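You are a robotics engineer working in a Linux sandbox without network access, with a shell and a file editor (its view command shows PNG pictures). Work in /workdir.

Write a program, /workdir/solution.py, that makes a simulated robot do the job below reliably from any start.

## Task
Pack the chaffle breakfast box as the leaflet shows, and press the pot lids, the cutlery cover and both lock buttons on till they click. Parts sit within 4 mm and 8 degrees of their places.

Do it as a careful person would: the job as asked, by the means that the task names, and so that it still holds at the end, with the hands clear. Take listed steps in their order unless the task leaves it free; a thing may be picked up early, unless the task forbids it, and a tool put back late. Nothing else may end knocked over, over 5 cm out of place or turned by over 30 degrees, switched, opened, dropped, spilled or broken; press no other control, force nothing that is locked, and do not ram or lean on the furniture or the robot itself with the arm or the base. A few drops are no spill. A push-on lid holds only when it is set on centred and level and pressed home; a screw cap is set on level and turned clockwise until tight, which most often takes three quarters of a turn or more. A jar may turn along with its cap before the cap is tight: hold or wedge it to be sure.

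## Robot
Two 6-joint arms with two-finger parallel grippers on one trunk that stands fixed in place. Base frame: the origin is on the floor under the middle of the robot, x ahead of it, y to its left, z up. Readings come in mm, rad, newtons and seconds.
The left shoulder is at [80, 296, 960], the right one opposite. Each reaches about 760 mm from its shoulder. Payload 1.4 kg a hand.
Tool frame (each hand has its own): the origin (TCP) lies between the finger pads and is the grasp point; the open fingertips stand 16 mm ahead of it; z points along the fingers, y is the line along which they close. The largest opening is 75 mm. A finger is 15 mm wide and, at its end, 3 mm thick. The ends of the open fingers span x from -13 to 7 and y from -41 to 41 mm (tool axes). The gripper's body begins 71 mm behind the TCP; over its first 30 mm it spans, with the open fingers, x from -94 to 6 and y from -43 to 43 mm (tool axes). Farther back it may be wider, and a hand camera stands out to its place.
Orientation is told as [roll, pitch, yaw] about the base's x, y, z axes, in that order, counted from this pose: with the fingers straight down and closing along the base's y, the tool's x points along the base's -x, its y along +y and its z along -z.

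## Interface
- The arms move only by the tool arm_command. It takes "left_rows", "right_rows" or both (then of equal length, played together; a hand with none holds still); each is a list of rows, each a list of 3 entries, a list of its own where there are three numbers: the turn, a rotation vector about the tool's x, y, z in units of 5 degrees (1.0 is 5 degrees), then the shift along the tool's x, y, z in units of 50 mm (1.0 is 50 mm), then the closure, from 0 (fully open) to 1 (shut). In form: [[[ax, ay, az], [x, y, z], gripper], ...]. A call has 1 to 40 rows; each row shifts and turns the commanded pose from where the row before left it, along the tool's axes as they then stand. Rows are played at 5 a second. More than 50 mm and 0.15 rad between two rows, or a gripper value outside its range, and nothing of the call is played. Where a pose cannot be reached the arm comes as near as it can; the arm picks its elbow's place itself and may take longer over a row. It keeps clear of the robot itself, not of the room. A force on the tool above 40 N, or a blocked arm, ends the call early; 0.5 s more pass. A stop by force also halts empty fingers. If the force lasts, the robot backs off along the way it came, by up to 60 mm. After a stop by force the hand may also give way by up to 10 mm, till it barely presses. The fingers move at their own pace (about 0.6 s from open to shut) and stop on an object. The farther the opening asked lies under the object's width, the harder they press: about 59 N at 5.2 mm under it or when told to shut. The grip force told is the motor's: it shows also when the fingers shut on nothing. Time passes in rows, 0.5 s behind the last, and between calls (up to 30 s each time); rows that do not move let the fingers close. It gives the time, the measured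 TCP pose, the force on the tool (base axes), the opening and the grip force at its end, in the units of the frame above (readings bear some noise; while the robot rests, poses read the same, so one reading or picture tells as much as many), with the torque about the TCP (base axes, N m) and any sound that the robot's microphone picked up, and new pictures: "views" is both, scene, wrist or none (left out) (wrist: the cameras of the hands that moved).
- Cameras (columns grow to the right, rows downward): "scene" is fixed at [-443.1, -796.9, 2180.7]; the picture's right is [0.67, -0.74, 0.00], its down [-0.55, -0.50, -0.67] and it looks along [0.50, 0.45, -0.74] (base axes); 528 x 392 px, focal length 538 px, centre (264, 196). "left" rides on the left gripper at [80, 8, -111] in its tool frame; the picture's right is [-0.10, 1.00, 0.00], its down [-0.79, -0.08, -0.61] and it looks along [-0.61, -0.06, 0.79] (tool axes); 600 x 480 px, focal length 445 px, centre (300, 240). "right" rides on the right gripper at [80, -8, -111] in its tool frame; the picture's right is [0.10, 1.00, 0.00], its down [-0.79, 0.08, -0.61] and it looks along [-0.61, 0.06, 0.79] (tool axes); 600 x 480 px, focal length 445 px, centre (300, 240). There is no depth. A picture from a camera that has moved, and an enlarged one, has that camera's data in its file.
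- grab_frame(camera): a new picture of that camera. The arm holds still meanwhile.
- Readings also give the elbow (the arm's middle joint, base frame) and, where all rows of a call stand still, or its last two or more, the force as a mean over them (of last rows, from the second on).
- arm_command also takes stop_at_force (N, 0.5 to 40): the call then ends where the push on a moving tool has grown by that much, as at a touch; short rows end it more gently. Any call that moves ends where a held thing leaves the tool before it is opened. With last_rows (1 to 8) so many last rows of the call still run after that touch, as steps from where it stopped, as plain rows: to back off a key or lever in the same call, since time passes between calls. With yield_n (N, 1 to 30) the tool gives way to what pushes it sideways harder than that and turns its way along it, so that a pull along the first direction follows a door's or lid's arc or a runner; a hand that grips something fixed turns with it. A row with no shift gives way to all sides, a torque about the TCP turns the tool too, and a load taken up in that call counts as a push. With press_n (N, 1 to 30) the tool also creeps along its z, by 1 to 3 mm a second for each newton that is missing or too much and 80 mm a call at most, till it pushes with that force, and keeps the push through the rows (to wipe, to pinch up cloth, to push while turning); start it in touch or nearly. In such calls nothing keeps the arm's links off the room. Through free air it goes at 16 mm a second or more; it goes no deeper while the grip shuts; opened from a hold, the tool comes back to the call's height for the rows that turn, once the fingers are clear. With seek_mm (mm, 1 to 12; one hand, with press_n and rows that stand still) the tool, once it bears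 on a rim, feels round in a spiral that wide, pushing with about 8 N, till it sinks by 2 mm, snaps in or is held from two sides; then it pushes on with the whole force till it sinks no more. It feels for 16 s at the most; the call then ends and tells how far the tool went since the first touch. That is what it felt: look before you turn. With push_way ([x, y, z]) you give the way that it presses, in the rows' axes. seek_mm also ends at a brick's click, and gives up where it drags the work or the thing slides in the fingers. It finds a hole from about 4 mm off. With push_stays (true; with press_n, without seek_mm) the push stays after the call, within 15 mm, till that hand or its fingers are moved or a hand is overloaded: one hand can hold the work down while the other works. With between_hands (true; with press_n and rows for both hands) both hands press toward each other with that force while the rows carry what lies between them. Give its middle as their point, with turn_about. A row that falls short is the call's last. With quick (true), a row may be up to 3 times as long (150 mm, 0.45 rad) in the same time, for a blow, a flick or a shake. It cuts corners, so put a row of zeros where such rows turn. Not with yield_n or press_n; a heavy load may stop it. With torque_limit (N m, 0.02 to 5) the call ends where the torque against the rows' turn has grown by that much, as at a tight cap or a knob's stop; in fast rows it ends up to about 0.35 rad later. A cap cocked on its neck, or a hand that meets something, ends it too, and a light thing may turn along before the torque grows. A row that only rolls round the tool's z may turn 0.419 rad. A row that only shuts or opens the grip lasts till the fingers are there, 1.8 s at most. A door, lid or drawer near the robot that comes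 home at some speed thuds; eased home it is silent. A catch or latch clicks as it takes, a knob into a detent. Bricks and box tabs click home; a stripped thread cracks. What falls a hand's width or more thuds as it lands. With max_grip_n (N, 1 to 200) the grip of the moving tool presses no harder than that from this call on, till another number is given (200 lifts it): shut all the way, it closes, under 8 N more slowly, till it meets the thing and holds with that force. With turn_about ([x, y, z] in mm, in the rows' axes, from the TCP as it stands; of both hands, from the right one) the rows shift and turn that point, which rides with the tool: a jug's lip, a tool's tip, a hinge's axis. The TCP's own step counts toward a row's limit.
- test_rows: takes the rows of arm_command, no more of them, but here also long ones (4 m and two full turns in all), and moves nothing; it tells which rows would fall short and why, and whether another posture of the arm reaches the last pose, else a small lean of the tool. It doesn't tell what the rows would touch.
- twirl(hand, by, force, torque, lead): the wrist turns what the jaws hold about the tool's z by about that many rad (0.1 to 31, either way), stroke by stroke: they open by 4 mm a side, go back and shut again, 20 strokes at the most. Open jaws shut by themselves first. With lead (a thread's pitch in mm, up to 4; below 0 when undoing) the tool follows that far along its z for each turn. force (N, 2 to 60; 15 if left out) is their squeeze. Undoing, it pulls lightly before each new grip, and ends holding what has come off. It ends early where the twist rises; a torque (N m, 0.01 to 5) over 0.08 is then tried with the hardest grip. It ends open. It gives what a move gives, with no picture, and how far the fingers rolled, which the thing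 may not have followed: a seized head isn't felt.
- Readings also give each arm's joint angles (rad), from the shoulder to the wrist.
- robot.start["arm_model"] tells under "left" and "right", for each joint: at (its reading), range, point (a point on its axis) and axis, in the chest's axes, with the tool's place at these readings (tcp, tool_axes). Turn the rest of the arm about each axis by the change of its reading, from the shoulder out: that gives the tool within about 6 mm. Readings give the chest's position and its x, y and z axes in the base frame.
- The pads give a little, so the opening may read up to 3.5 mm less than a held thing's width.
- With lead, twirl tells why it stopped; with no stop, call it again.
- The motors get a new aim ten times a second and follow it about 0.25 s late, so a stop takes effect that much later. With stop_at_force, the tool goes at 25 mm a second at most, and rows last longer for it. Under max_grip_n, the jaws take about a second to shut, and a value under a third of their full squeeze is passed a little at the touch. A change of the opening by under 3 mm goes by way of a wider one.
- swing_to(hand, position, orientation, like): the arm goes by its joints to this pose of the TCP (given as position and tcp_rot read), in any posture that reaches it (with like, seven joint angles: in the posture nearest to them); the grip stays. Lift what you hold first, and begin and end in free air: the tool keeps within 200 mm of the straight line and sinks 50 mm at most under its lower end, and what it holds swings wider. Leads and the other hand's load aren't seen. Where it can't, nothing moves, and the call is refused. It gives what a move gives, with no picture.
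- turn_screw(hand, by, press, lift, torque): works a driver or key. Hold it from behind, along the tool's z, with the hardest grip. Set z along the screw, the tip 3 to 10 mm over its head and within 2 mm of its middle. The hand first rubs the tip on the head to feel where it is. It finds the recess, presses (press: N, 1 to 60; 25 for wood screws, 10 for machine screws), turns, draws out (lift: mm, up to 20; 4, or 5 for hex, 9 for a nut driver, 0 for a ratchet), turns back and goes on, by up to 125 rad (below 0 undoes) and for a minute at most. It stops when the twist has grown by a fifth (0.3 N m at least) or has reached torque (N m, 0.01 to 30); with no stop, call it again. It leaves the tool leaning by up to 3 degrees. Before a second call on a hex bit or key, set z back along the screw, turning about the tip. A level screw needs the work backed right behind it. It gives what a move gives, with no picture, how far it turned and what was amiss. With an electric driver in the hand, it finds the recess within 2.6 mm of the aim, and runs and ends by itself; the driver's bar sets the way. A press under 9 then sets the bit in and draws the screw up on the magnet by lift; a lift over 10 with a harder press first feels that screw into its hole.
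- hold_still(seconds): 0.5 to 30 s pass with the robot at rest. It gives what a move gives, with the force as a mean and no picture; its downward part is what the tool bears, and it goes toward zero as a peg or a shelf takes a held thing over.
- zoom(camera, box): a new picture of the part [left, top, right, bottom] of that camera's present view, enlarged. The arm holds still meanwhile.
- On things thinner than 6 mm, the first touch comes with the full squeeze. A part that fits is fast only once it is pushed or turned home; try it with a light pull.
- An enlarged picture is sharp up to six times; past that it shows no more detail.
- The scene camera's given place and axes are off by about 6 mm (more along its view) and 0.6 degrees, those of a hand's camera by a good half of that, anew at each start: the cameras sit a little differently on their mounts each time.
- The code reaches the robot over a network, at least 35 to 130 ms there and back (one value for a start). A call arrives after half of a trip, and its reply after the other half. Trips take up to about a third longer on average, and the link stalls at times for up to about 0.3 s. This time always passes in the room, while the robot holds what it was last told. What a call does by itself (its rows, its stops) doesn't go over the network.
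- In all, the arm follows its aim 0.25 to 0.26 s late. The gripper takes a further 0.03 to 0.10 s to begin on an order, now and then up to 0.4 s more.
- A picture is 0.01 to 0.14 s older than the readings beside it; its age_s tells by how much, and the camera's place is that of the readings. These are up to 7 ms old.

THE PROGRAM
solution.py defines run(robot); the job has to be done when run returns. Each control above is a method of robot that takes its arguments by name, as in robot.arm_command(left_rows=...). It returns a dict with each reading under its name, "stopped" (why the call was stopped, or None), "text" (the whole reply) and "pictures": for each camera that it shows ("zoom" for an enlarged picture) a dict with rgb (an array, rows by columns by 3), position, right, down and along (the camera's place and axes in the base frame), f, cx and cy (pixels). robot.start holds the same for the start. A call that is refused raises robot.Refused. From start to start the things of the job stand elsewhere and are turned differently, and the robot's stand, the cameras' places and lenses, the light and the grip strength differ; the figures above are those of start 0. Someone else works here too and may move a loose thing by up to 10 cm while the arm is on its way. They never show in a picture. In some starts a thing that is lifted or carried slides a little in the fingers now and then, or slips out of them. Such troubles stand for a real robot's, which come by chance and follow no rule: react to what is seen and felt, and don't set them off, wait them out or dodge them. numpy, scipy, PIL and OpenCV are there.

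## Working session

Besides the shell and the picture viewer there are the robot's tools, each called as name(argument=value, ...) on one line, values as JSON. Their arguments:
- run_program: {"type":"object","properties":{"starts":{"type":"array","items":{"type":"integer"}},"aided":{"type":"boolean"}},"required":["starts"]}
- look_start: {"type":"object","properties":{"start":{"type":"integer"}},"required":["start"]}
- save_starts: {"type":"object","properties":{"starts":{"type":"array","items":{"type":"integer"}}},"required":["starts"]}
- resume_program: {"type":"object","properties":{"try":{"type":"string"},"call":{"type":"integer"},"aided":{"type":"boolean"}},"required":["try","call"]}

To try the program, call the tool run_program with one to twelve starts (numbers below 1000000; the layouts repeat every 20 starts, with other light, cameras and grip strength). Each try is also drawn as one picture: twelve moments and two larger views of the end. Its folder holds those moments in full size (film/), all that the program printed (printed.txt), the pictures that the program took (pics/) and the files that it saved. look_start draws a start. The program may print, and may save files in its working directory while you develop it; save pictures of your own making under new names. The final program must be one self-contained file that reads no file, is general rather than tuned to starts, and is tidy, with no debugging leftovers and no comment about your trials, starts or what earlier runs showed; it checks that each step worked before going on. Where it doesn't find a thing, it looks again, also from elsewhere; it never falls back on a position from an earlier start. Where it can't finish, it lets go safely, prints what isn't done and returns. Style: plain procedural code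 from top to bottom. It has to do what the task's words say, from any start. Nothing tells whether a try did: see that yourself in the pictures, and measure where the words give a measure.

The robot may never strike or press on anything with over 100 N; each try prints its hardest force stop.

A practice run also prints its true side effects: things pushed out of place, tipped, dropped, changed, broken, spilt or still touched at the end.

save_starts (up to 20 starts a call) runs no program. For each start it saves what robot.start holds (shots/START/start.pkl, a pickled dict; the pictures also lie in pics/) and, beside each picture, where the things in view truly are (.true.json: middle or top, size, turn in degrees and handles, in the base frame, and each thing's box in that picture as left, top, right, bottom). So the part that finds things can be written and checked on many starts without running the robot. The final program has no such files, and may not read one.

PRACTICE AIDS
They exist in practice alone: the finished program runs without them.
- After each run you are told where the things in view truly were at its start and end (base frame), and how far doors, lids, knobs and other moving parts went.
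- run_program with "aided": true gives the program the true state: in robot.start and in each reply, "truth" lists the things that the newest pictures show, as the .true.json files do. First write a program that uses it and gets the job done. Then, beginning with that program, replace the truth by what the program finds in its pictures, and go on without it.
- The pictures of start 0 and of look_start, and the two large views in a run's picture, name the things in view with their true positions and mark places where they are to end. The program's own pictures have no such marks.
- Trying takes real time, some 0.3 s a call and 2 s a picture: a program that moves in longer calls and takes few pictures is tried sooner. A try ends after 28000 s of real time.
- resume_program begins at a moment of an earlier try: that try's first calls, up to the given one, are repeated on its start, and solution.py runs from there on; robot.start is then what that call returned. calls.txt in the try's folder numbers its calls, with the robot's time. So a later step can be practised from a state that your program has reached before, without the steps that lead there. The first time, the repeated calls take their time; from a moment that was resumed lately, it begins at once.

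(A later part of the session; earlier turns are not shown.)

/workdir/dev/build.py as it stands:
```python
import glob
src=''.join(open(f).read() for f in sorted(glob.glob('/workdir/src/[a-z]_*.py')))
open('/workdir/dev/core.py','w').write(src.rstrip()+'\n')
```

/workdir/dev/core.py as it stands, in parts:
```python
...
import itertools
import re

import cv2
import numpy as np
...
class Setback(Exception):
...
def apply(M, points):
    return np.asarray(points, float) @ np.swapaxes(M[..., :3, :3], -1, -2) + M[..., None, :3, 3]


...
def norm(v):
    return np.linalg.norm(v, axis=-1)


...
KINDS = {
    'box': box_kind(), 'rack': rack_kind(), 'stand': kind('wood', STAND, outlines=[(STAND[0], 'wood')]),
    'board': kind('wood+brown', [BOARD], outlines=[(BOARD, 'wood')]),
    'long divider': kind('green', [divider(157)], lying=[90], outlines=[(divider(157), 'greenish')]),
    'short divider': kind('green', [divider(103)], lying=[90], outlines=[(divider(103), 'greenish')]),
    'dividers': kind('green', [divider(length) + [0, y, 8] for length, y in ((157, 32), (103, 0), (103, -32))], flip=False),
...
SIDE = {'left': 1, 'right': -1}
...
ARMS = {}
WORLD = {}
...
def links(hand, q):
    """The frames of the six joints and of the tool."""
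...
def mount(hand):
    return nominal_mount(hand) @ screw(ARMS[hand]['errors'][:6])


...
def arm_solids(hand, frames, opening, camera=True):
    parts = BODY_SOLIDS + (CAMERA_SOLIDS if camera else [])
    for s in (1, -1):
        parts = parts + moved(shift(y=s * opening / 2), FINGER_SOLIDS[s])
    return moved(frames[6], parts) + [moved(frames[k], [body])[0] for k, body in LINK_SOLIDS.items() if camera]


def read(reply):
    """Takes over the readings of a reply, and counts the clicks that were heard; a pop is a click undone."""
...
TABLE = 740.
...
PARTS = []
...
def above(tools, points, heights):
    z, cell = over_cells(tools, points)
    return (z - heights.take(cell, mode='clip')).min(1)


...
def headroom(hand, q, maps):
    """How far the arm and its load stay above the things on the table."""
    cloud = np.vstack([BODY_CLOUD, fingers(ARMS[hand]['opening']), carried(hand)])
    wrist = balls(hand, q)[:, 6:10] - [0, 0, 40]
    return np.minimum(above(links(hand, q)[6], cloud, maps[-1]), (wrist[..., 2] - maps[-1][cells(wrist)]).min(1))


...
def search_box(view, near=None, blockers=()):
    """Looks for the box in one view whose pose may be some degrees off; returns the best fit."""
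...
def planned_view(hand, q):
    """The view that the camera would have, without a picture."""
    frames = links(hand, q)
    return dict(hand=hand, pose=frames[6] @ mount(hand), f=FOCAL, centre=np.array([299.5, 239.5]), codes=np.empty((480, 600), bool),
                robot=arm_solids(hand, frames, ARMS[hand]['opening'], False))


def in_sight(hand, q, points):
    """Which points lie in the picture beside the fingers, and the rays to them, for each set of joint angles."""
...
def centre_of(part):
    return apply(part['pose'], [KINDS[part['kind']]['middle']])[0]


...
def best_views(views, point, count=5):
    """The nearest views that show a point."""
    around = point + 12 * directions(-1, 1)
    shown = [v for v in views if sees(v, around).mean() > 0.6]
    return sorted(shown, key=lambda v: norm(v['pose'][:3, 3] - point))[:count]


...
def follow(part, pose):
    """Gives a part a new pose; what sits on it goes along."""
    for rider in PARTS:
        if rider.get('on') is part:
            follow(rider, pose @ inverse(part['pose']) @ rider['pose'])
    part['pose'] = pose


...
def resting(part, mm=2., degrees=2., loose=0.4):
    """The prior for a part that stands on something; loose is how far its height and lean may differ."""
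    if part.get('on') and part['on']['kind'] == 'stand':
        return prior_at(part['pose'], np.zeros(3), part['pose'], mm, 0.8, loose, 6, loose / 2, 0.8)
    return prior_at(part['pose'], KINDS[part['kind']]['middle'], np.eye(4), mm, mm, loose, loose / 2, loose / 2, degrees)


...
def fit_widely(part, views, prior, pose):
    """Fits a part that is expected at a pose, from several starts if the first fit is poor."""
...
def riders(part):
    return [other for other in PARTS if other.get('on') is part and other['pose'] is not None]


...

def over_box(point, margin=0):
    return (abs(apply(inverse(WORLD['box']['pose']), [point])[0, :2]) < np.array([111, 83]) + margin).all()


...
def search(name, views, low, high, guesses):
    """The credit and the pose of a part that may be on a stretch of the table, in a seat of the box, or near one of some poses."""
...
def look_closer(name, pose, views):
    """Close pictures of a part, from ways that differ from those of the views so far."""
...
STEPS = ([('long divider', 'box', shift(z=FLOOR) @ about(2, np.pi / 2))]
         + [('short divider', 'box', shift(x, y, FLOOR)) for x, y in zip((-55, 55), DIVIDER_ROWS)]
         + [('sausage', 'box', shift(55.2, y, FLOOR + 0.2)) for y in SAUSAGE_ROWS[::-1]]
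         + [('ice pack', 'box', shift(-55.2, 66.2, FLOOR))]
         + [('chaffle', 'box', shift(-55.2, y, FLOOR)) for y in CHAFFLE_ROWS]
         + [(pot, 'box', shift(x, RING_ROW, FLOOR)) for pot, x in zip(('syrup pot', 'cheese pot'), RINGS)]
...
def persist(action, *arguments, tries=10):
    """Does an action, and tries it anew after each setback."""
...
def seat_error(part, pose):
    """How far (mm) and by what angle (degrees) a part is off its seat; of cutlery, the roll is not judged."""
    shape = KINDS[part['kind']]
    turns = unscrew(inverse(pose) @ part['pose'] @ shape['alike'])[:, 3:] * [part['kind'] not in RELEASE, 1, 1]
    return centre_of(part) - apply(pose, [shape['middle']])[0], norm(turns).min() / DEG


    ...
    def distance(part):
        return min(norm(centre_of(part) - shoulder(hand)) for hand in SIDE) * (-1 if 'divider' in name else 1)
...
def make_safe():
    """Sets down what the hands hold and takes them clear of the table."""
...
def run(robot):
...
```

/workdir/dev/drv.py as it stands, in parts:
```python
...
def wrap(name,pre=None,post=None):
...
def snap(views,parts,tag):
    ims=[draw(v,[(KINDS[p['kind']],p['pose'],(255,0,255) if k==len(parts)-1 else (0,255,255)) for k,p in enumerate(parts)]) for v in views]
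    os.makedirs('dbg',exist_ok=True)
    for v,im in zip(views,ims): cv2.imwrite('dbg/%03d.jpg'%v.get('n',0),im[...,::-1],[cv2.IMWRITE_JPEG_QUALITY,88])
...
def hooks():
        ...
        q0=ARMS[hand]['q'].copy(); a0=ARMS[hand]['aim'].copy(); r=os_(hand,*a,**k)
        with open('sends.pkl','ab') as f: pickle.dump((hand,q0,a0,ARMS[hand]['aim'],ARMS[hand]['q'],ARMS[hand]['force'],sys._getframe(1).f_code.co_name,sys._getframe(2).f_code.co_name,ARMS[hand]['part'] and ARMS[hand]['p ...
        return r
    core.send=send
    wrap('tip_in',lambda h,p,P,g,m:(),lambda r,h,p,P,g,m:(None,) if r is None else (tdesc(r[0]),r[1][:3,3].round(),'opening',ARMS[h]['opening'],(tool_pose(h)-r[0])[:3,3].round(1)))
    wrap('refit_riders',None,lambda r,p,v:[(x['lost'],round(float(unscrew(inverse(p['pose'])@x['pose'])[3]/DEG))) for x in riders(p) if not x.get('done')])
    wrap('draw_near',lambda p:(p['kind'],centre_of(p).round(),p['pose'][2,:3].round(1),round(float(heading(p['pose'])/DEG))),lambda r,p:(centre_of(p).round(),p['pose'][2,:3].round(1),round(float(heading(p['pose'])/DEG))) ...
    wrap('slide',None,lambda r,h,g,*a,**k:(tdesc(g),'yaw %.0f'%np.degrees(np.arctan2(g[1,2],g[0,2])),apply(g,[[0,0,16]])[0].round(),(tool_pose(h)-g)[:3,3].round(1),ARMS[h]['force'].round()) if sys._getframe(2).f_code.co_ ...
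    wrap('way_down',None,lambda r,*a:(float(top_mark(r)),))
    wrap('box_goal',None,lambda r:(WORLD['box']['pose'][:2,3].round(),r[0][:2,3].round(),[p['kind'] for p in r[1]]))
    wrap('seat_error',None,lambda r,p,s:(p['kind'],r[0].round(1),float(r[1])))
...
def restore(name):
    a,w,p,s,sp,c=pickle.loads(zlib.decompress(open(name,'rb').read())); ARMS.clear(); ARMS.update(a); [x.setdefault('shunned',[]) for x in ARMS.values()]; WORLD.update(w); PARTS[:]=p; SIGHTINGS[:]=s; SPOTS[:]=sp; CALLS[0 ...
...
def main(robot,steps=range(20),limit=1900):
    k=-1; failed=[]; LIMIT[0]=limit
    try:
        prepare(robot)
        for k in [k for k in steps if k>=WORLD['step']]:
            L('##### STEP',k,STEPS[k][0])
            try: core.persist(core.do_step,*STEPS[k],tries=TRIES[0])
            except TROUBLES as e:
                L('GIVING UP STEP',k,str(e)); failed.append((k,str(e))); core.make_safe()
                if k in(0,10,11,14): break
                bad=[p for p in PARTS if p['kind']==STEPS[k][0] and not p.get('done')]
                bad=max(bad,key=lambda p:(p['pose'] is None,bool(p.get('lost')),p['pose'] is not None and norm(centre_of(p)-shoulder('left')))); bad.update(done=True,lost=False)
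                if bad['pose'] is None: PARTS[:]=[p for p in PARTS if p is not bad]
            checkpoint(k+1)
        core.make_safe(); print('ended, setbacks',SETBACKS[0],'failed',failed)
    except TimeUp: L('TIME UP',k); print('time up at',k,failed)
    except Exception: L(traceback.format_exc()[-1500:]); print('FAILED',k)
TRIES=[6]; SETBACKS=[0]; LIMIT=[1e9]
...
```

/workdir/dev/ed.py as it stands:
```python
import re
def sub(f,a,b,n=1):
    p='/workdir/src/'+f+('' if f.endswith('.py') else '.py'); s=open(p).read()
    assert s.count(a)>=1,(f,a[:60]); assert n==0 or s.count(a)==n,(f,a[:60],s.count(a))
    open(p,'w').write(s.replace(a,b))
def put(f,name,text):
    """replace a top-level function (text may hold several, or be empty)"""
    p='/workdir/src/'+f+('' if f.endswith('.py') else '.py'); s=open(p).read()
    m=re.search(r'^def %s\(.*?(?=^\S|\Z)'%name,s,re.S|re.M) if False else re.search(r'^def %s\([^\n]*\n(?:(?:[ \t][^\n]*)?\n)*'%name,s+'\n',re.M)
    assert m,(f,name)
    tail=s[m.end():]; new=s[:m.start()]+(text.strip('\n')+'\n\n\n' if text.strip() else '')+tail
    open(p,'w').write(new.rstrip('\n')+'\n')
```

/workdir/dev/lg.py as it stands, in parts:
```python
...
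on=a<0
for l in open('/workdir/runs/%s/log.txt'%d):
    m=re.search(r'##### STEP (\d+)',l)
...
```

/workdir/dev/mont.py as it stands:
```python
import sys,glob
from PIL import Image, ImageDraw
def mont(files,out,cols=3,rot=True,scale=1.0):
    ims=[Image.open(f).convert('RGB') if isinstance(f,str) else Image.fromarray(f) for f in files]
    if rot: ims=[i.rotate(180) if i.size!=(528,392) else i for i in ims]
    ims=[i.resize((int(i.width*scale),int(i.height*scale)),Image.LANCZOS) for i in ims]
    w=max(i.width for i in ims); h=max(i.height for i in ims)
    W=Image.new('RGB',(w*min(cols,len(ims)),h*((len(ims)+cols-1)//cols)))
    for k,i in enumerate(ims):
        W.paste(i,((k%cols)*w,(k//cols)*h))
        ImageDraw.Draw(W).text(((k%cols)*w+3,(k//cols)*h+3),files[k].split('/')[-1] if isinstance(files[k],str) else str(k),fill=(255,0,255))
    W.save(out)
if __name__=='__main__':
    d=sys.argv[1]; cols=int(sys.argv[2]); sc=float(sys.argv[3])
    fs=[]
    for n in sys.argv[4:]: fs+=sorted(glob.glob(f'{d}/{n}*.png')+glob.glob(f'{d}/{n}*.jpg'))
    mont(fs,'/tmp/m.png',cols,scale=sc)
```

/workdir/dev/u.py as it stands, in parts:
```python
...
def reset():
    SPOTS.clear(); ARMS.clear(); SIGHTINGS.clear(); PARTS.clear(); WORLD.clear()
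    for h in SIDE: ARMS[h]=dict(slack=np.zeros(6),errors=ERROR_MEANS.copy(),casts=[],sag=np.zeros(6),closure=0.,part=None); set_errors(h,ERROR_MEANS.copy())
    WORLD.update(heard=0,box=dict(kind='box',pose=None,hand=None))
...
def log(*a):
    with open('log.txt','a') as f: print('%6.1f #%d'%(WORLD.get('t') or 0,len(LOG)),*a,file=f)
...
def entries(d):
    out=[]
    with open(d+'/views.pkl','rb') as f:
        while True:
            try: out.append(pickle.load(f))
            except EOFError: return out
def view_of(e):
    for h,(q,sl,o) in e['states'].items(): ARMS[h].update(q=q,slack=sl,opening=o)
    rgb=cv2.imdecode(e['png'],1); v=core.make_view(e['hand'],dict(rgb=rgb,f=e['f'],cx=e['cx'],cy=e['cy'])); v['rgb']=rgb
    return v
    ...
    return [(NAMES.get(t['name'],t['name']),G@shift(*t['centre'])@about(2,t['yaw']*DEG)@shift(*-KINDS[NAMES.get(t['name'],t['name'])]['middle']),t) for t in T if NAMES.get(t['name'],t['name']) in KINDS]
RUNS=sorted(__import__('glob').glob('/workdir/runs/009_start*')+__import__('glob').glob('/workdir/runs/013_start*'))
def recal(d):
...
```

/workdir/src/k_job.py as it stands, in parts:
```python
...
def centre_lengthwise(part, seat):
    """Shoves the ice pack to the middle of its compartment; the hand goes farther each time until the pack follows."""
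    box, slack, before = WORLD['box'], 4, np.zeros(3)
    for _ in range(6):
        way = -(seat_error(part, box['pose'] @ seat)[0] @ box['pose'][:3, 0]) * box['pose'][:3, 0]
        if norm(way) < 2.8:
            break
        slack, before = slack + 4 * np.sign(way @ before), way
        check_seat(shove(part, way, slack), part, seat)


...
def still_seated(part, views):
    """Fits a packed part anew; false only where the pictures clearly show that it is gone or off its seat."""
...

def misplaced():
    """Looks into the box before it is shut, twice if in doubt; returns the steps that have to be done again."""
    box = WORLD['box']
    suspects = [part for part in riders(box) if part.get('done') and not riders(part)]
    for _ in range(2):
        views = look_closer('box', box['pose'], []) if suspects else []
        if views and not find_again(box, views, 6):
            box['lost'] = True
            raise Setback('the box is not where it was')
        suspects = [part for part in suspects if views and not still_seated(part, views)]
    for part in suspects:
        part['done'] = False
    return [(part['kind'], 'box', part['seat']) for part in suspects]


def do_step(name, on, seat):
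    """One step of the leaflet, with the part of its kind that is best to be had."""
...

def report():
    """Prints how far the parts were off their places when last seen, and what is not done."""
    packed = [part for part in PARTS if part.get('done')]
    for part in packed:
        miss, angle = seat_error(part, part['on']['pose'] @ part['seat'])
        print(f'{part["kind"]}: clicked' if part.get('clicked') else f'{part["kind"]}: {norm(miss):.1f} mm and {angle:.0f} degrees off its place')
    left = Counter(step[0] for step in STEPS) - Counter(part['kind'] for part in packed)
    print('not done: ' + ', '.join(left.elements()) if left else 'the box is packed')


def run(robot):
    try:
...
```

```bash
cd /workdir; sed -n 1,119p src/f_looking.py; cat dev/dry.py | head -80
```

```text
# ---------------------------------------------------------------- choosing where to look from

FOCAL = 445.


def camera_choices(hand, targets, distances, maps, count=1500):
    """Joint angles from which the hand's camera has one of the targets in the free part of its picture."""
    targets = np.reshape(targets, (-1, 3))
    targets = targets[RANDOM.integers(len(targets), size=count)]
    toward = np.arctan2(targets[:, 1] - 300 * SIDE[hand], targets[:, 0] - 60)
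    yaw, lean, roll, column, row, distance = RANDOM.uniform([-1, -0.35, -1.7, 230, 80, distances[0]],
                                                            [1, 0.9, 1.7, 370, 190, distances[1]], (count, 6)).T
    tools = about(2, toward + yaw) @ about(1, -lean) @ about(2, roll) @ about(1, np.pi)
    spot = apply(mount(hand), unit(np.c_[column - 300, row - 240, np.full(count, FOCAL)]) * distance[:, None])
    tools[:, :3, 3] = targets - (tools[:, :3, :3] @ spot[..., None])[..., 0]
    q = solve_joints(hand, tools)
    q = q[(joint_room(hand, q) > 0.06) & (q[:, 2] > 0.7) & (tools[:, 0, 3] > 190)]
    return q[(headroom(hand, q, maps) > 22) & (body_gap(hand, q) > 5)]


def planned_view(hand, q):
    """The view that the camera would have, without a picture."""
    frames = links(hand, q)
    return dict(hand=hand, pose=frames[6] @ mount(hand), f=FOCAL, centre=np.array([299.5, 239.5]), codes=np.empty((480, 600), bool),
                robot=arm_solids(hand, frames, ARMS[hand]['opening'], False))


def in_sight(hand, q, points):
    """Which points lie in the picture beside the fingers, and the rays to them, for each set of joint angles."""
    view = planned_view(hand, home(hand))
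    free = np.pad(cv2.erode(1 - paint(view, view['robot']), np.ones((15, 15)))[8:-8, 8:-8], 8)
    cameras = links(hand, q)[6] @ mount(hand)
    u = np.clip(pixels(view, apply(inverse(cameras), points)), 0, [599, 479]).astype(int)
    return free[u[..., 1], u[..., 0]] > 0, points - cameras[:, None, :3, 3]


def effort(hand, q):
    return abs(q - true_joints(hand)).max(-1)


def look_from(hand, choices, maps):
    """A picture from the first of the choices that the arm can get to."""
    for q in choices[:6]:
        try:
            travel(hand, q, maps, rest=1)
            return take(hand)
        except Setback:
            pass
    raise Setback(f'the {hand} camera has no place to look from')


def note_box(view, fit, elsewhere):
    if elsewhere:
        SPOTS.append(fit[0])
    note_sightings(view, {len(SPOTS) - 1: fit})
    calibrate()
    WORLD['box']['pose'] = SPOTS[-1]


def find_box():
    """Looks over the table with either hand until the box is seen."""
    maps = relief()
    for y in (-50, -300, 200, -50, -450, 350) * 3:
        hand = 'left' if y + RANDOM.uniform(-150, 150) > 0 else 'right'
        q = camera_choices(hand, (520, y, TABLE), (400, 520), maps)
        around = block(440, 640, y - 200, y + 200, TABLE, TABLE + 60)
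        seen, rays = in_sight(hand, q, np.vstack([around, (around + around.mean(0)) / 2]))
        view = look_from(hand, q[np.argsort(-seen.mean(1) + unit(rays)[..., 2].mean(1))], maps)
        fit = search_box(view)
        if fit and fit[2] > 0.58 and fit[3] > 300:
            return note_box(view, fit, True)
    raise Setback('the box is not to be seen')


def calibrate_arm(hand, wanted=9):
    """Sights the box from postures that differ as much as may be."""
    maps, box, done = relief(), WORLD['box'], [home(hand)]
    for _ in range(2 * wanted):
        if sum(s[0] == hand for s in SIGHTINGS) >= wanted:
            return
        corners = apply(box['pose'], KINDS['box']['hull'])
        q = camera_choices(hand, corners.mean(0), (270, 560), maps, 2500)
        seen, rays = in_sight(hand, q, corners)
        sight = seen.mean(1) * (unit(rays)[..., 2].mean(1) < -0.5)
        q = q[sight >= min(0.85, np.sort(sight)[-20:][0])]
        novelty = norm((q[:, None] - done) * [1.5, 1, 0.7, 1, 1.3, 0.8]).min(1)
        view = look_from(hand, q[np.argsort(0.25 * effort(hand, q) - novelty)], maps)
        done.append(true_joints(hand))
        fit = track(KINDS['box'], box['pose'], alone(view), weights(10, 10, 10, 2, 2, 2), (12, 8, 6, 4, 3, 2, 2))
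        if fit[2] < 0.58:
            fit = search_box(view, box['pose'])
        if fit[2] < 0.55:
            fit = search_box(view) or fit
        if fit[2] > 0.55 and fit[3] > 200:
            note_box(view, fit, norm(fit[0][:3, 3] - box['pose'][:3, 3]) > (15 if sum(s[0] == hand for s in SIGHTINGS) > 3 else 70))


def survey(low, high, times=2):
    """Pictures from the free hands that show each spot of a stretch of the table so many times."""
    maps, views = relief(), []
    x, y = np.meshgrid(np.arange(low[0], high[0], 30), np.arange(low[1], high[1], 30))
    spots = np.c_[x.ravel(), y.ravel(), np.full(x.size, TABLE + 15)]
    need = np.full(len(spots), float(times))
    hands = [hand for hand in SIDE if not ARMS[hand]['part']]
    for hand in hands:
        own = spots[:, 1] * SIDE[hand] > (-150 if len(hands) > 1 else -400)
        q = camera_choices(hand, spots[own], (330, 500), maps, 2500) if own.any() else []
        if not len(q):
            continue
        seen, rays = in_sight(hand, q, spots)
        seen = seen * np.clip((620 - norm(rays)) / 120, 0, 1) * np.clip((-unit(rays)[..., 2] - 0.42) / 0.2, 0, 1)
        share = np.where((spots[:, 1] * SIDE[hand] > -40) | (hand == hands[-1]), 1, 0.1)
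        while len(views) < 24:
            gain = np.minimum(seen, need) @ share
            if gain.max() < min(22, 0.12 * len(spots)):
                break
            views.append(look_from(hand, q[np.argsort(-gain / (1 + 0.15 * effort(hand, q)))], maps))
            alike = norm(q - true_joints(hand))
"""kinematic dry run of the planner: python3 dry.py state.pkl [v]"""
import sys; sys.path.insert(0,'/workdir/dev')
from u import *
import functools,traceback
OUT=[]; W={}
def tdesc(t): return 'l%.0f'%np.degrees(np.arccos(-t[2,2]))
def send(hand,path=(),rest=0,closing=0,**o):
    arm=ARMS[hand]; path=list(path); W['t']+=0.6+0.2*(len(path)+rest)
    if path: arm['aim']=path[-1]; arm['q']=path[-1].copy()
    want=(1-arm['closure'])*75; arm['opening']=max(want,W.get(hand,0)) if want<0.1 else want
core.STICTION=0*core.STICTION; core.send=send; core.take=lambda h:dict(hand=h); core.resync=lambda h:None
def observe(views,things): core.update_held(); return {h:np.eye(4) for h in SIDE},[1.]*len(things)
core.observe=observe; core.find_in_hand=lambda p,v,*a:True; core.look_for_bearer=lambda p:None; core.fit_widely=lambda p,*a,**k:(p['pose'],0,1.,99,[]); core.fit_part=lambda p,*a,**k:(p['pose'],0,1.,99,[])
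def press(h,g,p,heard): WORLD["heard"]+=1; return 0.
core.press=press
def wrap(name,f):
    o=getattr(core,name)
    def g(*a,**k): f(*a,**k); return o(*a,**k)
    setattr(core,name,g)
def on_grab(h,p,g): W[h]=g['width'][0]; OUT.append('g%s%s%s%s'%(h[0].upper(),tdesc(p['pose']@g['tool'][0]),'' if g['sound'][0] else '~%.0f'%np.degrees(norm(unscrew(inverse(g['grip'][0])@g['tool'][0])[3:])),'w%d'%g['which'][0] if g['which'][0] and p['kind']!='box' else ''))
def on_ho(p,plan): W[OTHER[p['hand']]]=plan['taken']['width'][0]; OUT.append('HO')
wrap('grab',on_grab); wrap('hand_over',on_ho)
wrap('set_down',lambda p,t,w,b=None:OUT.append(('seat' if b else 'park')+tdesc(t['poses'](w)[0]@inverse(p['grasp']))+('d%.0f'%t['drop'](w)[0] if t['drop'](w)[0]>.5 else '')))
wrap('drag',lambda h,t,l,p:OUT.append('drag%.0f/%.0f'%(norm((p-l['pose'])[:2,3]),unscrew(inverse(l['pose'])@p)[5]/DEG)))
wrap('recover',lambda t:OUT.append('!!'+str(t)+'!!'))
_ti=core.tip_in
def tip_in(h,p,P,g,m):
    t0=tool_pose(h); r=_ti(h,p,P,g,m); OUT.append('<tip none>' if r is None else '<tip l%.0f r%.0f->%.0f at%s->%s move%s back%.0f->%.0f>'%(np.degrees(np.arccos(-r[0][2,2])),np.degrees(np.arcsin(t0[2,1])),np.degrees(np.arcsin(r[0][2,1])),g['grip'][0][:3,3].round(),r[1][:3,3].round(),(r[0]-t0)[:3,3].round(),core.backing(p['kind'],g['grip'][0]),core.backing(p['kind'],r[1]))); return r
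core.tip_in=tip_in
_route=core.route
def route(hand,goal,maps):
    r=_route(hand,goal,maps)
    if r is None:
        q=np.array([true_joints(hand),goal]); OUT.append('<noroute %s %s head%s gap%s body%s>'%(hand,sys._getframe(2).f_code.co_name,headroom(hand,q,maps).round(),arm_gap(hand,q).round(),body_gap(hand,q).round()))
    return r
core.route=route
core.print=lambda *a:None; core.look_for=lambda p:OUT.append('LOOK'); wrap('draw_near',lambda p:OUT.append('draw'))
def dry(f):
    reset(); load_state(f); W['t']=0; t0=time.process_time()
    for h,a in ARMS.items(): a.update(q=read_joints(h,home(h)),sag=np.zeros(6),opening=75.); a['aim']=a['q'].copy()
    for p in PARTS:
        if 'divider' in p['kind']: p['on']=[s for s in PARTS if s['kind']=='stand'][0]
    res=[]; [s.setdefault('place',s['pose']) for s in PARTS if s['kind']=='stand']
    try:
        for k,(fn,a) in enumerate([(core.bring_box_near,('  ',))]+[(core.do_step,s) for s in STEPS]):
            OUT.clear(); OUT.append('%d%s:'%(k-1,a[0][:2] if a else ''))
            try: core.persist(fn,*a,tries=4)
            finally: res.append(' '.join(OUT))
    except Setback as e: res.append('FAILED '+str(e))
    except Exception: res.append(traceback.format_exc()[-600:])
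    if 'v' not in sys.argv: res=[r for r in res if len(r.split())>3 or '~' in r or 'FAIL' in r]
    print(f.split('/')[-2][-7:],'t%.0f cpu%.0f'%(W['t'],time.process_time()-t0),' | '.join(res),flush=True)
if __name__=='__main__':
    for s in sys.argv[1].split(','): dry(__import__('glob').glob('/workdir/states/start%s/state.pkl'%s)[0])
```

```bash
cd /workdir; python3 - <<'E'
import sys; sys.path.insert(0,'dev')
from ed import *
sub('a_geometry','import re\n','import re\nfrom collections import Counter\n')
sub('k_job','if norm(way) < 2.8:','if norm(way) < 2.5:')
put('k_job','misplaced','''
def misplaced():
    """Looks into the box before it is shut, twice if in doubt; returns the steps that have to be done again."""
    box = WORLD['box']
    suspects = [part for part in riders(box) if part.get('done') and not riders(part)]
    for _ in range(2):
        views = look_closer('box', box['pose'], [])
        pose, _, support, _, _ = fit_widely(box, views, resting(box, 2, 1, 0.2), box['pose'])
        follow(box, pose if support > 0.55 else box['pose'])
        suspects = [part for part in suspects if support > 0.55 and not still_seated(part, views)]
        if not suspects:
            break
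    for part in suspects:
        part['done'] = False
    return [(part['kind'], 'box', part['seat']) for part in suspects]
''')
put('k_job','report','''
def report():
    """Prints how far each packed part was off its place when last seen, and what is not done."""
    packed, notes = [part for part in PARTS if part.get('done')], []
    for part in packed:
        miss, angle = seat_error(part, part['on']['pose'] @ part['seat'])
        notes.append(f'{part["kind"]} clicked' if part.get('clicked') else f'{part["kind"]} {norm(miss):.1f} mm/{angle:.0f} deg')
    print('packed:', ', '.join(notes))
    left = Counter(step[0] for step in STEPS) - Counter(part['kind'] for part in packed)
    print('not done: ' + ', '.join(left.elements()) if left else 'the job is done')
''')
E
python3 dev/build.py
cat > dev/lint.py <<'E'
import ast,collections,re
src=open('/workdir/dev/core.py').read(); T=ast.parse(src)
loads=collections.Counter(n.id for n in ast.walk(T) if isinstance(n,ast.Name) and isinstance(n.ctx,ast.Load))
top=[]
for n in T.body:
    if isinstance(n,(ast.FunctionDef,ast.ClassDef)): top.append(n.name)
    elif isinstance(n,ast.Assign): top+=[m.id for t in n.targets for m in ast.walk(t) if isinstance(m,ast.Name)]
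    elif isinstance(n,(ast.Import,ast.ImportFrom)): top+=[a.asname or a.name for a in n.names]
print('unused top',[t for t in top if not loads[t]]); print('dups',[t for t,c in collections.Counter(top).items() if c>1])
import builtins
for f in [n for n in ast.walk(T) if isinstance(n,ast.FunctionDef)]:
    L={n.id for n in ast.walk(f) if isinstance(n,ast.Name) and isinstance(n.ctx,ast.Load)}
    S={n.id for n in ast.walk(f) if isinstance(n,ast.Name) and isinstance(n.ctx,ast.Store)}|{a.arg for a in ast.walk(f) if isinstance(a,ast.arg)}|{n.name for n in ast.walk(f) if isinstance(n,(ast.FunctionDef,ast.ExceptHandler)) and n.name and n is not f}
    un=[s for s in S-L if s!='_']
    if un: print('unused in',f.name,un)
    if f in T.body:
        ud=[l for l in L-S if l not in top and not hasattr(builtins,l)]
        if ud: print('UNDEFINED in',f.name,ud)
        sh=[s for s in S if s in top]
        if sh: print('shadows in',f.name,sh)
print('long lines',sum(len(l)>150 for l in src.split('\n')),max(map(len,src.split('\n'))))
keys=collections.Counter(re.findall(r"WORLD\['(\w+)'\]",src)); print(keys)
E
python3 dev/lint.py; grep -n "#" dev/core.py | grep -v -- "-----" | cut -c1-200
```

```text
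unused top ['run']
dups ['KINDS']
shadows in hidden ['near']
shadows in joint_room ['read']
unused in arm_solids ['hand']
shadows in outline ['near']
shadows in search_box ['near']
shadows in find_box ['around']
shadows in seeds ['around']
shadows in best_views ['around']
shadows in fit_loose ['resting']
shadows in map_table ['kind']
shadows in with_task ['varied']
shadows in backing ['grip']
shadows in plan_handover ['balls']
shadows in search ['kind']
shadows in tip_in ['held']
long lines 2 165
Counter({'box': 20, 'heard': 8, 'fixtures': 6, 'table': 6, 'robot': 4})
26:TROUBLES = (Setback, ValueError, IndexError, cv2.error)      # the others come of fits and plans with nothing to go on
161:# Hue (degrees) and strength are measured from the table's own colour; brightness is on a log scale.
162:COLOURS = {      # hue from, to; strength from, to; brightness from
298:                   [-71, -94, 6, 24]])       # z, least x, greatest x, thickness
1022:# An arm's errors: its camera's mount, the four terms of error_terms for each joint, and the place of its base.
2171:PRESSING = 18.                     # so far below a touch, the stretched arm presses with a few newtons
2702:# The leaflet's steps in their order: the part, what it goes on, and its seat there.
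```

```bash
cd /workdir; grep -n "KINDS *=" dev/core.py; grep -n "^KINDS\[" dev/core.py | cut -c1-200; awk 'length>150{print NR": "$0}' dev/core.py; grep -n "arm_solids(" dev/core.py dev/u.py dev/drv.py dev/dry.py| cut -c1-170; python3 - <<'E'
import ast,re
src=open('/workdir/dev/core.py').read(); T=ast.parse(src); L=src.split('\n')
for fn,nm in [('hidden','near'),('joint_room','read'),('outline','near'),('search_box','near'),('find_box','around'),('seeds','around'),('best_views','around'),('fit_loose','resting'),('map_table','kind'),('with_task','varied'),('backing','grip'),('plan_handover','balls'),('search','kind'),('tip_in','held')]:
    f=[n for n in T.body if isinstance(n,ast.FunctionDef) and n.name==fn][0]
    for i in range(f.lineno-1,f.end_lineno):
        if re.search(r'\b%s\b'%nm,L[i]): print(fn,i+1,L[i].strip()[:150])
E
```

```text
268:KINDS = {
283:KINDS['dividers']['rests'] = np.eye(4)[None]
1836:                        arm_gap(other, other_q, home(hand)) - 30, headroom(hand, q, maps), headroom(other, other_q, maps), above(poses, shape['cloud'], maps[-1])], 0)
3052:     part = min((part for part in waiting if part['pose'] is not None), key=lambda part: (not part['hand'], part.get('on') is not base, distance(part)))
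dev/core.py:409:def arm_solids(hand, frames, opening, camera=True):
dev/core.py:829:        view['robot'] += arm_solids(hand, frames, opening, hand != view['hand'])
dev/core.py:1148:                robot=arm_solids(hand, frames, ARMS[hand]['opening'], False))
dev/core.py:2017:    solids = hiding + arm_solids(other, links(other, true_joints(other)), ARMS[other]['opening'])
hidden 147 near = [planes for planes, corners in solids if (corners.max(0) > low).all() and (corners.min(0) < high).all()]
hidden 148 if not near:
hidden 150 starts = np.cumsum([0] + [len(p) for p in near[:-1]])
hidden 151 planes = np.vstack(near)
joint_room 378 read = q - ARMS[hand]['errors'][6:12]
joint_room 379 room = np.minimum(read - LOW, HIGH - read).min(-1)
outline 890 t, near, far = (s - done[k]) / length[k], X[start[k], 2], X[end[k], 2]
outline 891 t = t * near / (t * near + (1 - t) * far)
search_box 1095 def search_box(view, near=None, blockers=()):
search_box 1099 if near is None:
search_box 1107 poses = near @ screw(RANDOM.normal(size=(500, 6)) * [22, 22, 5, 0.02, 0.02, 0.08])
search_box 1110 for _ in range(5 if near is None else 2):
search_box 1118 for flip in (0, np.pi) if near is None else (0,):
find_box 1189 around = block(440, 640, y - 200, y + 200, TABLE, TABLE + 60)
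find_box 1190 seen, rays = in_sight(hand, q, np.vstack([around, (around + around.mean(0)) / 2]))
seeds 1303 around = cv2.dilate(foot, np.ones((11, 11))) - cv2.dilate(foot, np.ones((3, 3)))
seeds 1304 best.append(cv2.filter2D(share, -1, foot / foot.sum() - around / around.sum(), borderType=cv2.BORDER_CONSTANT))
best_views 1318 around = point + 12 * directions(-1, 1)
best_views 1319 shown = [v for v in views if sees(v, around).mean() > 0.6]
fit_loose 1375 """Tracks a part that lies about, as resting on what is under it unless the pictures speak against that."""
fit_loose 1383 resting = fit_flat(shape, rest, views, others, 2.5 if borne else 0.3)
fit_loose 1385 return resting if sunk or resting[2] > free[2] - 0.1 else free
map_table 1504 WORLD['table'], WORLD['fixtures'] = (np.kron(v, np.ones((step, step))).astype(kind) for v, kind in ((table, bool), (TABLE + heights, np.float32)))
with_task 1731 """The grips that serve for a task as well, each with its best way of doing it; known ways are varied."""
with_task 1735 varied = known[RANDOM.integers(len(known), size=count // 3)]
with_task 1736 ways = np.vstack([known[:2], varied + RANDOM.normal(size=varied.shape) * RANDOM.choice([0.015, 0.1], varied.shape), ways[:count // 4 + 1]])
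backing 1793 def backing(name, grip):
backing 1794 """How far back along its fingers a hand must go from a grip for them to be clear of the part."""
backing 1795 return FINGERTIP + 6 - apply(inverse(grip), KINDS[name]['hull'])[..., 2].min(-1)
plan_handover 1817 gaps = np.minimum(gaps, [(norm(taker[:, :, None] - balls) - radii[:, None] - radii).min((1, 2)) for balls in giver])
plan_handover 1833 a, b = balls(hand, q), balls(other, other_q)
search 2084 others, seats = standing(), [box['pose'] @ seat for kind, on, seat in STEPS if kind == name and on == 'box']
tip_in 2343 held = shape_grips(name, np.zeros(count, int), inverse(poses) @ tools)
tip_in 2344 tools = poses @ held['grip']
tip_in 2345 marks = held['mark'] + np.minimum(backing(name, held['grip']), 45) / 10 - norm(unscrew(inverse(start) @ tools) / [40, 40, 40, 0.4, 0.4, 0.4])
tip_in 2346 marks[(comfort(hand, tools) < 0.05) | (clearance(tools, held['width'], maps) < 2)] = -np.inf
tip_in 2353 return tools[marks.argmax()], held['grip'][marks.argmax()], np.zeros(6)
```

```bash
cd /workdir; python3 - <<'E'
import sys,re,glob,ast; sys.path.insert(0,'dev')
from ed import *
def ren(fn,a,b):
    for p in glob.glob('/workdir/src/[a-z]_*.py'):
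        s=open(p).read(); m=re.search(r'^def %s\([^\n]*\n(?:(?:[ \t][^\n]*)?\n)*'%fn,s+'\n',re.M)
        if m:
            body=''.join(l if l.strip().startswith('"""') else re.sub(r"(?<!['\w])%s(?!['\w])"%a,b,l) for l in s[m.start():m.end()].splitlines(True))
            open(p,'w').write(s[:m.start()]+body+s[m.end():]); return
    raise Exception(fn)
for fn,a,b in [('hidden','near','close'),('joint_room','read','reading'),('outline','near','first'),('outline','far','last'),('search_box','near','guess'),('find_box','around','region'),('seeds','around','ring'),('best_views','around','probes'),('fit_loose','resting','settled'),('map_table','kind','dtype'),('with_task','varied','picked'),('backing','grip','tool'),('search','kind','what'),('tip_in','held','holds')]:
    pass
import subprocess
print(subprocess.run("cd /workdir; sed -n 872,900p dev/core.py; sed -n 1095,1125p dev/core.py; grep -n 'search_box(' dev/core.py; sed -n 1833,1838p dev/core.py",shell=True,capture_output=True,text=True).stdout)
open('/tmp/ren.py','w').write('''
import sys,re,glob
def ren(fn,a,b):
    for p in glob.glob('/workdir/src/[a-z]_*.py'):
        s=open(p).read(); m=re.search(r'^def %s\\([^\\n]*\\n(?:(?:[ \\t][^\\n]*)?\\n)*'%fn,s+'\\n',re.M)
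        if m:
            assert not re.search(r"(?<!['\\w])%s(?!['\\w])"%b,re.sub(r'""".*?"""','',s[m.start():m.end()],flags=re.S)),(fn,b)
            body=''.join(l if l.strip().startswith('"""') else re.sub(r"(?<!['\\w])%s(?!['\\w])"%a,b,l) for l in s[m.start():m.end()].splitlines(True))
            open(p,'w').write(s[:m.start()]+body+s[m.end():]); return
    raise Exception(fn)
''')
E
```

```text
def outline(view, pose, shape, blockers, spacing=5):
    """Visible points of a part's outlines: place on the part, normal in the picture, colour."""
    M = inverse(view['pose']) @ pose
    found = []
    for corners, colour in shape['outlines']:
        X = apply(M, corners)
        if X[:, 2].min() < 15:
            continue
        u = pixels(view, X)
        start = cv2.convexHull(u.astype(np.float32), returnPoints=False)[:, 0]
        end = np.roll(start, -1)
        side = u[end] - u[start]
        length = norm(side) + 1e-9
        done = np.r_[0, np.cumsum(length)]
        s = np.arange(spacing / 2, done[-1], spacing)
        k = np.searchsorted(done, s) - 1
        t, near, far = (s - done[k]) / length[k], X[start[k], 2], X[end[k], 2]
        t = t * near / (t * near + (1 - t) * far)
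        found.append(np.c_[corners[start[k]] + t[:, None] * (corners[end[k]] - corners[start[k]]),
                           side[k, 1] / length[k], -side[k, 0] / length[k],
                           np.full(len(s), list(COLOURS).index(colour) if colour else -1)])
    points = np.vstack(found + [np.zeros((0, 6))])
    X = apply(M, points[:, :3])
    half = np.array(view['codes'].shape[::-1]) / 2
    inside = (abs(pixels(view, X) - half) < half - 5).all(1)
    points, X, eye = points[inside], apply(view['pose'], X[inside]), view['pose'][:3, 3]
    return points[~hidden(X, eye, moved(pose, shape['solids']) + view['robot'] + blockers)]
def search_box(view, near=None, blockers=()):
    """Looks for the box in one view whose pose may be some degrees off; returns the best fit."""
    shape, view = KINDS['box'], alone(view)[0]
    maps = hunting_maps(view, shape)
    if near is None:
        rows, columns = np.nonzero(cv2.erode(maps[0] * maps[1], np.ones((9, 9)))[::4, ::4] > 0.5)
        if len(rows) < 30:
            return None
        k = RANDOM.integers(len(rows), size=2500)
        x, y, _ = on_plane(view, np.c_[columns[k], rows[k]] * 4., TABLE + 30).T
        poses = shift(x, y, TABLE) @ about(2, RANDOM.uniform(0, np.pi, len(k)))
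    else:
        poses = near @ screw(RANDOM.normal(size=(500, 6)) * [22, 22, 5, 0.02, 0.02, 0.08])
    order = np.argsort(-overlap(view, maps, shape, poses))[:150]
    poses, fits = poses[order], []
    for _ in range(5 if near is None else 2):
        if not len(poses):
            break
        alike = (norm(poses[:, :2, 3] - poses[0, :2, 3]) < 45) & (abs(np.sin(heading(poses) - heading(poses[0]))) < 0.4)
        pose = hunt(shape, poses[alike], [view], [maps], np.diag([12, 12, 8, 0.035, 0.035, 0.08]), keep=8)[0][0]
        poses = poses[~alike]
        coarse = {**shape, 'outlines': shape['outlines'][:1]}
        pose = track(coarse, pose, [view], weights(30, 30, 15, 3, 3, 8), (18, 14, 10, 8, 6, 4), blockers)[0]
        for flip in (0, np.pi) if near is None else (0,):
            fits.append(track(shape, pose @ about(2, flip), [view], weights(10, 10, 10, 2, 2, 3), (7, 5, 4, 3, 2, 2), blockers))
        if max(fit[2] * (fit[3] > 200) for fit in fits) > 0.65:
            break
    return max(fits, key=lambda fit: fit[2] * min(fit[3], 300))

# ---------------------------------------------------------------- choosing where to look from

1095:def search_box(view, near=None, blockers=()):
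1192:        fit = search_box(view)
1214:            fit = search_box(view, box['pose'])
1216:            fit = search_box(view) or fit
        a, b = balls(hand, q), balls(other, other_q)
        apart = norm(a[:, :, None] - b[:, None]) - ARM_BALLS[:, 4:] - ARM_BALLS[:, 4]
        room = np.min([apart[:, :10].min((1, 2)), apart[:, :, :10].min((1, 2)), body_gap(hand, q) + 10, body_gap(other, other_q) + 10,
                       arm_gap(other, other_q, home(hand)) - 30, headroom(hand, q, maps), headroom(other, other_q, maps), above(poses, shape['cloud'], maps[-1])], 0)
        if (room > 20).any():
            worth = np.where(room > 20, ease + np.minimum(room, 50) / 50 - (poses[:, 2, 3] - TABLE) / 150, -np.inf)
```

```bash
cd /workdir; python3 - <<'E'
import sys; sys.path.insert(0,'dev'); sys.path.insert(0,'/tmp')
from ed import *
from ren import ren
for fn,a,b in [('hidden','near','close'),('joint_room','read','reading'),('outline','near','first'),('outline','far','last'),('search_box','near','guess'),('find_box','around','region'),('seeds','around','ring'),('best_views','around','probes'),('fit_loose','resting','settled'),('map_table','kind','dtype'),('with_task','varied','picked'),('backing','grip','tool'),('search','kind','what'),('tip_in','held','holds')]:
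    ren(fn,a,b)
sub('h_grips','''[(norm(taker[:, :, None] - balls) - radii[:, None] - radii).min((1, 2)) for balls in giver]''','''[(norm(taker[:, :, None] - each) - radii[:, None] - radii).min((1, 2)) for each in giver]''')
sub('h_grips',''' headroom(other, other_q, maps), above(poses, shape['cloud'], maps[-1])], 0)''',''' headroom(other, other_q, maps),
                       above(poses, shape['cloud'], maps[-1])], 0)''')
sub('k_job','''    part = min((part for part in waiting if part['pose'] is not None), key=lambda part: (not part['hand'], part.get('on') is not base, distance(part)))''','''    waiting = [part for part in waiting if part['pose'] is not None]
    part = min(waiting, key=lambda part: (not part['hand'], part.get('on') is not base, distance(part)))''')
sub('c_arm','def arm_solids(hand, frames,','def arm_solids(frames,')
sub('e_vision','arm_solids(hand, frames,','arm_solids(frames,')
sub('f_looking','arm_solids(hand, frames,','arm_solids(frames,')
sub('i_observing','arm_solids(other, links','arm_solids(links')
sub('e_vision','def search_box(view, guess=None, blockers=()):','def search_box(view, guess=None):')
sub('e_vision','(18, 14, 10, 8, 6, 4), blockers)[0]','(18, 14, 10, 8, 6, 4))[0]')
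sub('e_vision','(7, 5, 4, 3, 2, 2), blockers))','(7, 5, 4, 3, 2, 2)))')
E
python3 dev/build.py; python3 dev/lint.py; grep -n "^def track" dev/core.py
python3 - <<'E'
# unused default params
import ast
src=open('/workdir/dev/core.py').read(); T=ast.parse(src)
F={n.name:n for n in T.body if isinstance(n,ast.FunctionDef)}
use={k:[0,set()] for k in F}
for c in ast.walk(T):
    if isinstance(c,ast.Call) and isinstance(c.func,ast.Name) and c.func.id in F:
        u=use[c.func.id]; u[0]=max(u[0],99 if any(isinstance(a,ast.Starred) for a in c.args) else len(c.args)); u[1]|={k.arg for k in c.keywords}
for k,f in F.items():
    a=f.args.args; nd=len(f.args.defaults)
    un=[x.arg for i,x in enumerate(a) if i>=len(a)-nd and i>=use[k][0] and x.arg not in use[k][1]]
    if un: print(k,un)
print([k for k,f in F.items() if not ast.get_docstring(f) and f.end_lineno-f.lineno>9])
E
```

```text
unused top ['run']
dups ['KINDS']
long lines 1 152
Counter({'box': 20, 'heard': 8, 'fixtures': 6, 'table': 6, 'robot': 4})
935:def track(shape, pose, views, prior, reaches=(8, 5, 3, 2, 2), blockers=(), centre=None):
send ['closing']
straight ['pieces']
outline ['spacing']
calibrate_arm ['wanted']
slanting_grips ['count']
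gripped ['mm', 'degrees']
over_box ['margin']
sweeps ['count']
pulls ['count']
['box_kind', 'colour_tables', 'run']
```

```bash
cd /workdir; python3 - <<'E'
import sys; sys.path.insert(0,'dev')
from ed import *
sub('i_observing','def over_box(point, margin=0):','def over_box(point):')
sub('i_observing','np.array([111, 83]) + margin).all()','[111, 83]).all()')
p='dev/drv.py'; s=open(p).read()
s=s.replace("""            try: core.persist(core.do_step,*STEPS[k],tries=TRIES[0])
""","""            try:
                for e in core.persist(core.misplaced) if k==14 else (): L('!!! REDO',e[0]); core.persist(core.do_step,*e,tries=TRIES[0])
                core.persist(core.do_step,*STEPS[k],tries=TRIES[0]); core.persist(core.press_anew)
""").replace("core.make_safe(); print('ended, setbacks'","core.make_safe(); core.print=print; core.report(); print('ended, setbacks'")
s=s.replace("    wrap('way_down'","    wrap('still_seated',None,lambda r,p,v:(p['kind'],r,p['found'],snap(v,[WORLD['box']]+core.riders(WORLD['box']),'a')))\n    wrap('way_down'")
open(p,'w').write(s)
E
python3 dev/build.py; awk 'length>150{print NR": "$0}' dev/core.py
cat > /tmp/t.py <<'E'
import sys,pickle,re; sys.path.insert(0,'/workdir/dev')
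from u import *
import glob, drv
for run in sys.argv[1:]:
    st=run.split('start')[1]; L=open('/workdir/runs/%s/log.txt'%run).read()
    ck={int(m[3]):(m[1],int(m[2])) for m in re.finditer(r'([\d.]+) c\d+ p(\d+) +=== CHECKPOINT step (\d+)',L)}
    reset(); drv.restore('/workdir/ck/%s_%s.ck'%(st,ck[14][0]))
    E=entries('/workdir/runs/'+run)[ck[12][1]:ck[14][1]]
    keep={h:dict(a) for h,a in ARMS.items()}
    views=[view_of(e) for e in E]
    for h in SIDE: ARMS[h].update(keep[h])
    plans=[]
    def look_from(hand,q,maps):
        C=links(hand,q[0])[6]@mount(hand); plans.append((hand,(C[:3,3]-centre_of(WORLD['box'])).round(),in_sight(hand,q[:1],apply(WORLD['box']['pose'],KINDS['box']['cloud']))[0].mean().round(2)))
        return planned_view(hand,q[0])
    o=core.look_from; core.look_from=look_from; core.look_closer('box',WORLD['box']['pose'],[]); core.look_from=o; print(plans)
    oc=core.look_closer; core.look_closer=lambda *a:best_views(views,centre_of(WORLD['box']),3)
    t=time.time(); print([m[0] for m in core.misplaced()],time.time()-t); core.report(); core.look_closer=oc
    core.look_closer=lambda *a:[]; print(core.misplaced()); core.look_closer=oc
E
python3 /tmp/t.py 035_start{67,85,64}
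```

```text
1504:     WORLD['table'], WORLD['fixtures'] = (np.kron(v, np.ones((step, step))).astype(dtype) for v, dtype in ((table, bool), (TABLE + heights, np.float32)))Traceback (most recent call last):
  File "/tmp/t.py", line 16, in <module>
    o=core.look_from; core.look_from=look_from; core.look_closer('box',WORLD['box']['pose'],[]); core.look_from=o; print(plans)
                                                ~~~~~~~~~~~~~~~~^^^^^^^^^^^^^^^^^^^^^^^^^^^^^^^
  File "/workdir/dev/core.py", line 2104, in look_closer
    ways = [unit(middle - view['pose'][:3, 3]) for view in best_views(views + more, middle, 4)] + [np.array([0, 0, 1.])]
                                                           ~~~~~~~~~~^^^^^^^^^^^^^^^^^^^^^^^^^
  File "/workdir/dev/core.py", line 1319, in best_views
    shown = [v for v in views if sees(v, probes).mean() > 0.6]
                                 ~~~~^^^^^^^^^^^
  File "/workdir/dev/core.py", line 1275, in sees
    return lookup(view['free'], pixels(view, X) + 1) * (X[..., 2] > 50) * (X[..., 2] < 750)
                  ~~~~^^^^^^^^
KeyError: 'free'
```

```bash
cd /workdir; python3 - <<'E'
import sys; sys.path.insert(0,'dev')
from ed import *
sub('g_finding','''    WORLD['table'], WORLD['fixtures'] = (np.kron(v, np.ones((step, step))).astype(dtype) for v, dtype in ((table, bool), (TABLE + heights, np.float32)))''','''    WORLD['table'] = np.kron(table, np.ones((step, step))).astype(bool)
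    WORLD['fixtures'] = np.kron(TABLE + heights, np.ones((step, step))).astype(np.float32)''')
E
python3 dev/build.py; sed -i "s/return planned_view(hand,q\[0\])/return {**planned_view(hand,q[0]),'free':views[0]['free']*0+1}/" /tmp/t.py; python3 /tmp/t.py 035_start{67,85,64}
```

```text
[('left', array([-84.,  66., 211.]), np.float64(0.8)), ('left', array([ 71., 206., 129.]), np.float64(0.83)), ('right', array([  65., -242.,  109.]), np.float64(0.92))]
[] 3.9329488277435303
packed: long divider 1.1 mm/0 deg, short divider 1.2 mm/0 deg, short divider 1.6 mm/1 deg, ice pack 2.3 mm/1 deg, cheese pot 0.5 mm/0 deg, syrup pot 1.6 mm/0 deg, pot lid clicked, pot lid clicked, chaffle 1.1 mm/1 deg, chaffle 0.4 mm/1 deg, chaffle 0.4 mm/1 deg, chaffle 1.1 mm/0 deg, sausage 0.7 mm/1 deg, sausage 1.1 mm/2 deg
not done: lid, button, button, fork, spoon, cover
[]
[('right', array([-84.,  63., 217.]), np.float64(0.77)), ('right', array([-124., -259.,   78.]), np.float64(0.95)), ('left', array([104., 185., 122.]), np.float64(0.76))]
[] 3.380765676498413
packed: long divider 0.5 mm/0 deg, short divider 0.7 mm/1 deg, short divider 0.9 mm/1 deg, ice pack 1.9 mm/1 deg, cheese pot 0.4 mm/0 deg, syrup pot 1.0 mm/0 deg, pot lid clicked, pot lid clicked, chaffle 0.7 mm/1 deg, chaffle 1.3 mm/0 deg, chaffle 0.6 mm/1 deg, chaffle 1.4 mm/0 deg, sausage 2.3 mm/0 deg, sausage 2.1 mm/0 deg
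not done: lid, button, button, fork, spoon, cover
[]
[('right', array([-92.,  86., 225.]), np.float64(0.81)), ('right', array([  53., -279.,  104.]), np.float64(0.94)), ('left', array([ 97.,  60., 212.]), np.float64(0.73))]
[] 4.724568128585815
packed: long divider 1.5 mm/0 deg, short divider 1.4 mm/1 deg, short divider 0.7 mm/1 deg, ice pack 1.7 mm/0 deg, cheese pot 1.3 mm/0 deg, syrup pot 1.3 mm/0 deg, pot lid clicked, pot lid clicked, chaffle 1.0 mm/0 deg, chaffle 0.8 mm/0 deg, chaffle 0.8 mm/1 deg, chaffle 1.2 mm/0 deg, sausage 1.5 mm/0 deg, sausage 1.0 mm/1 deg
not done: lid, button, button, fork, spoon, cover
[]
```

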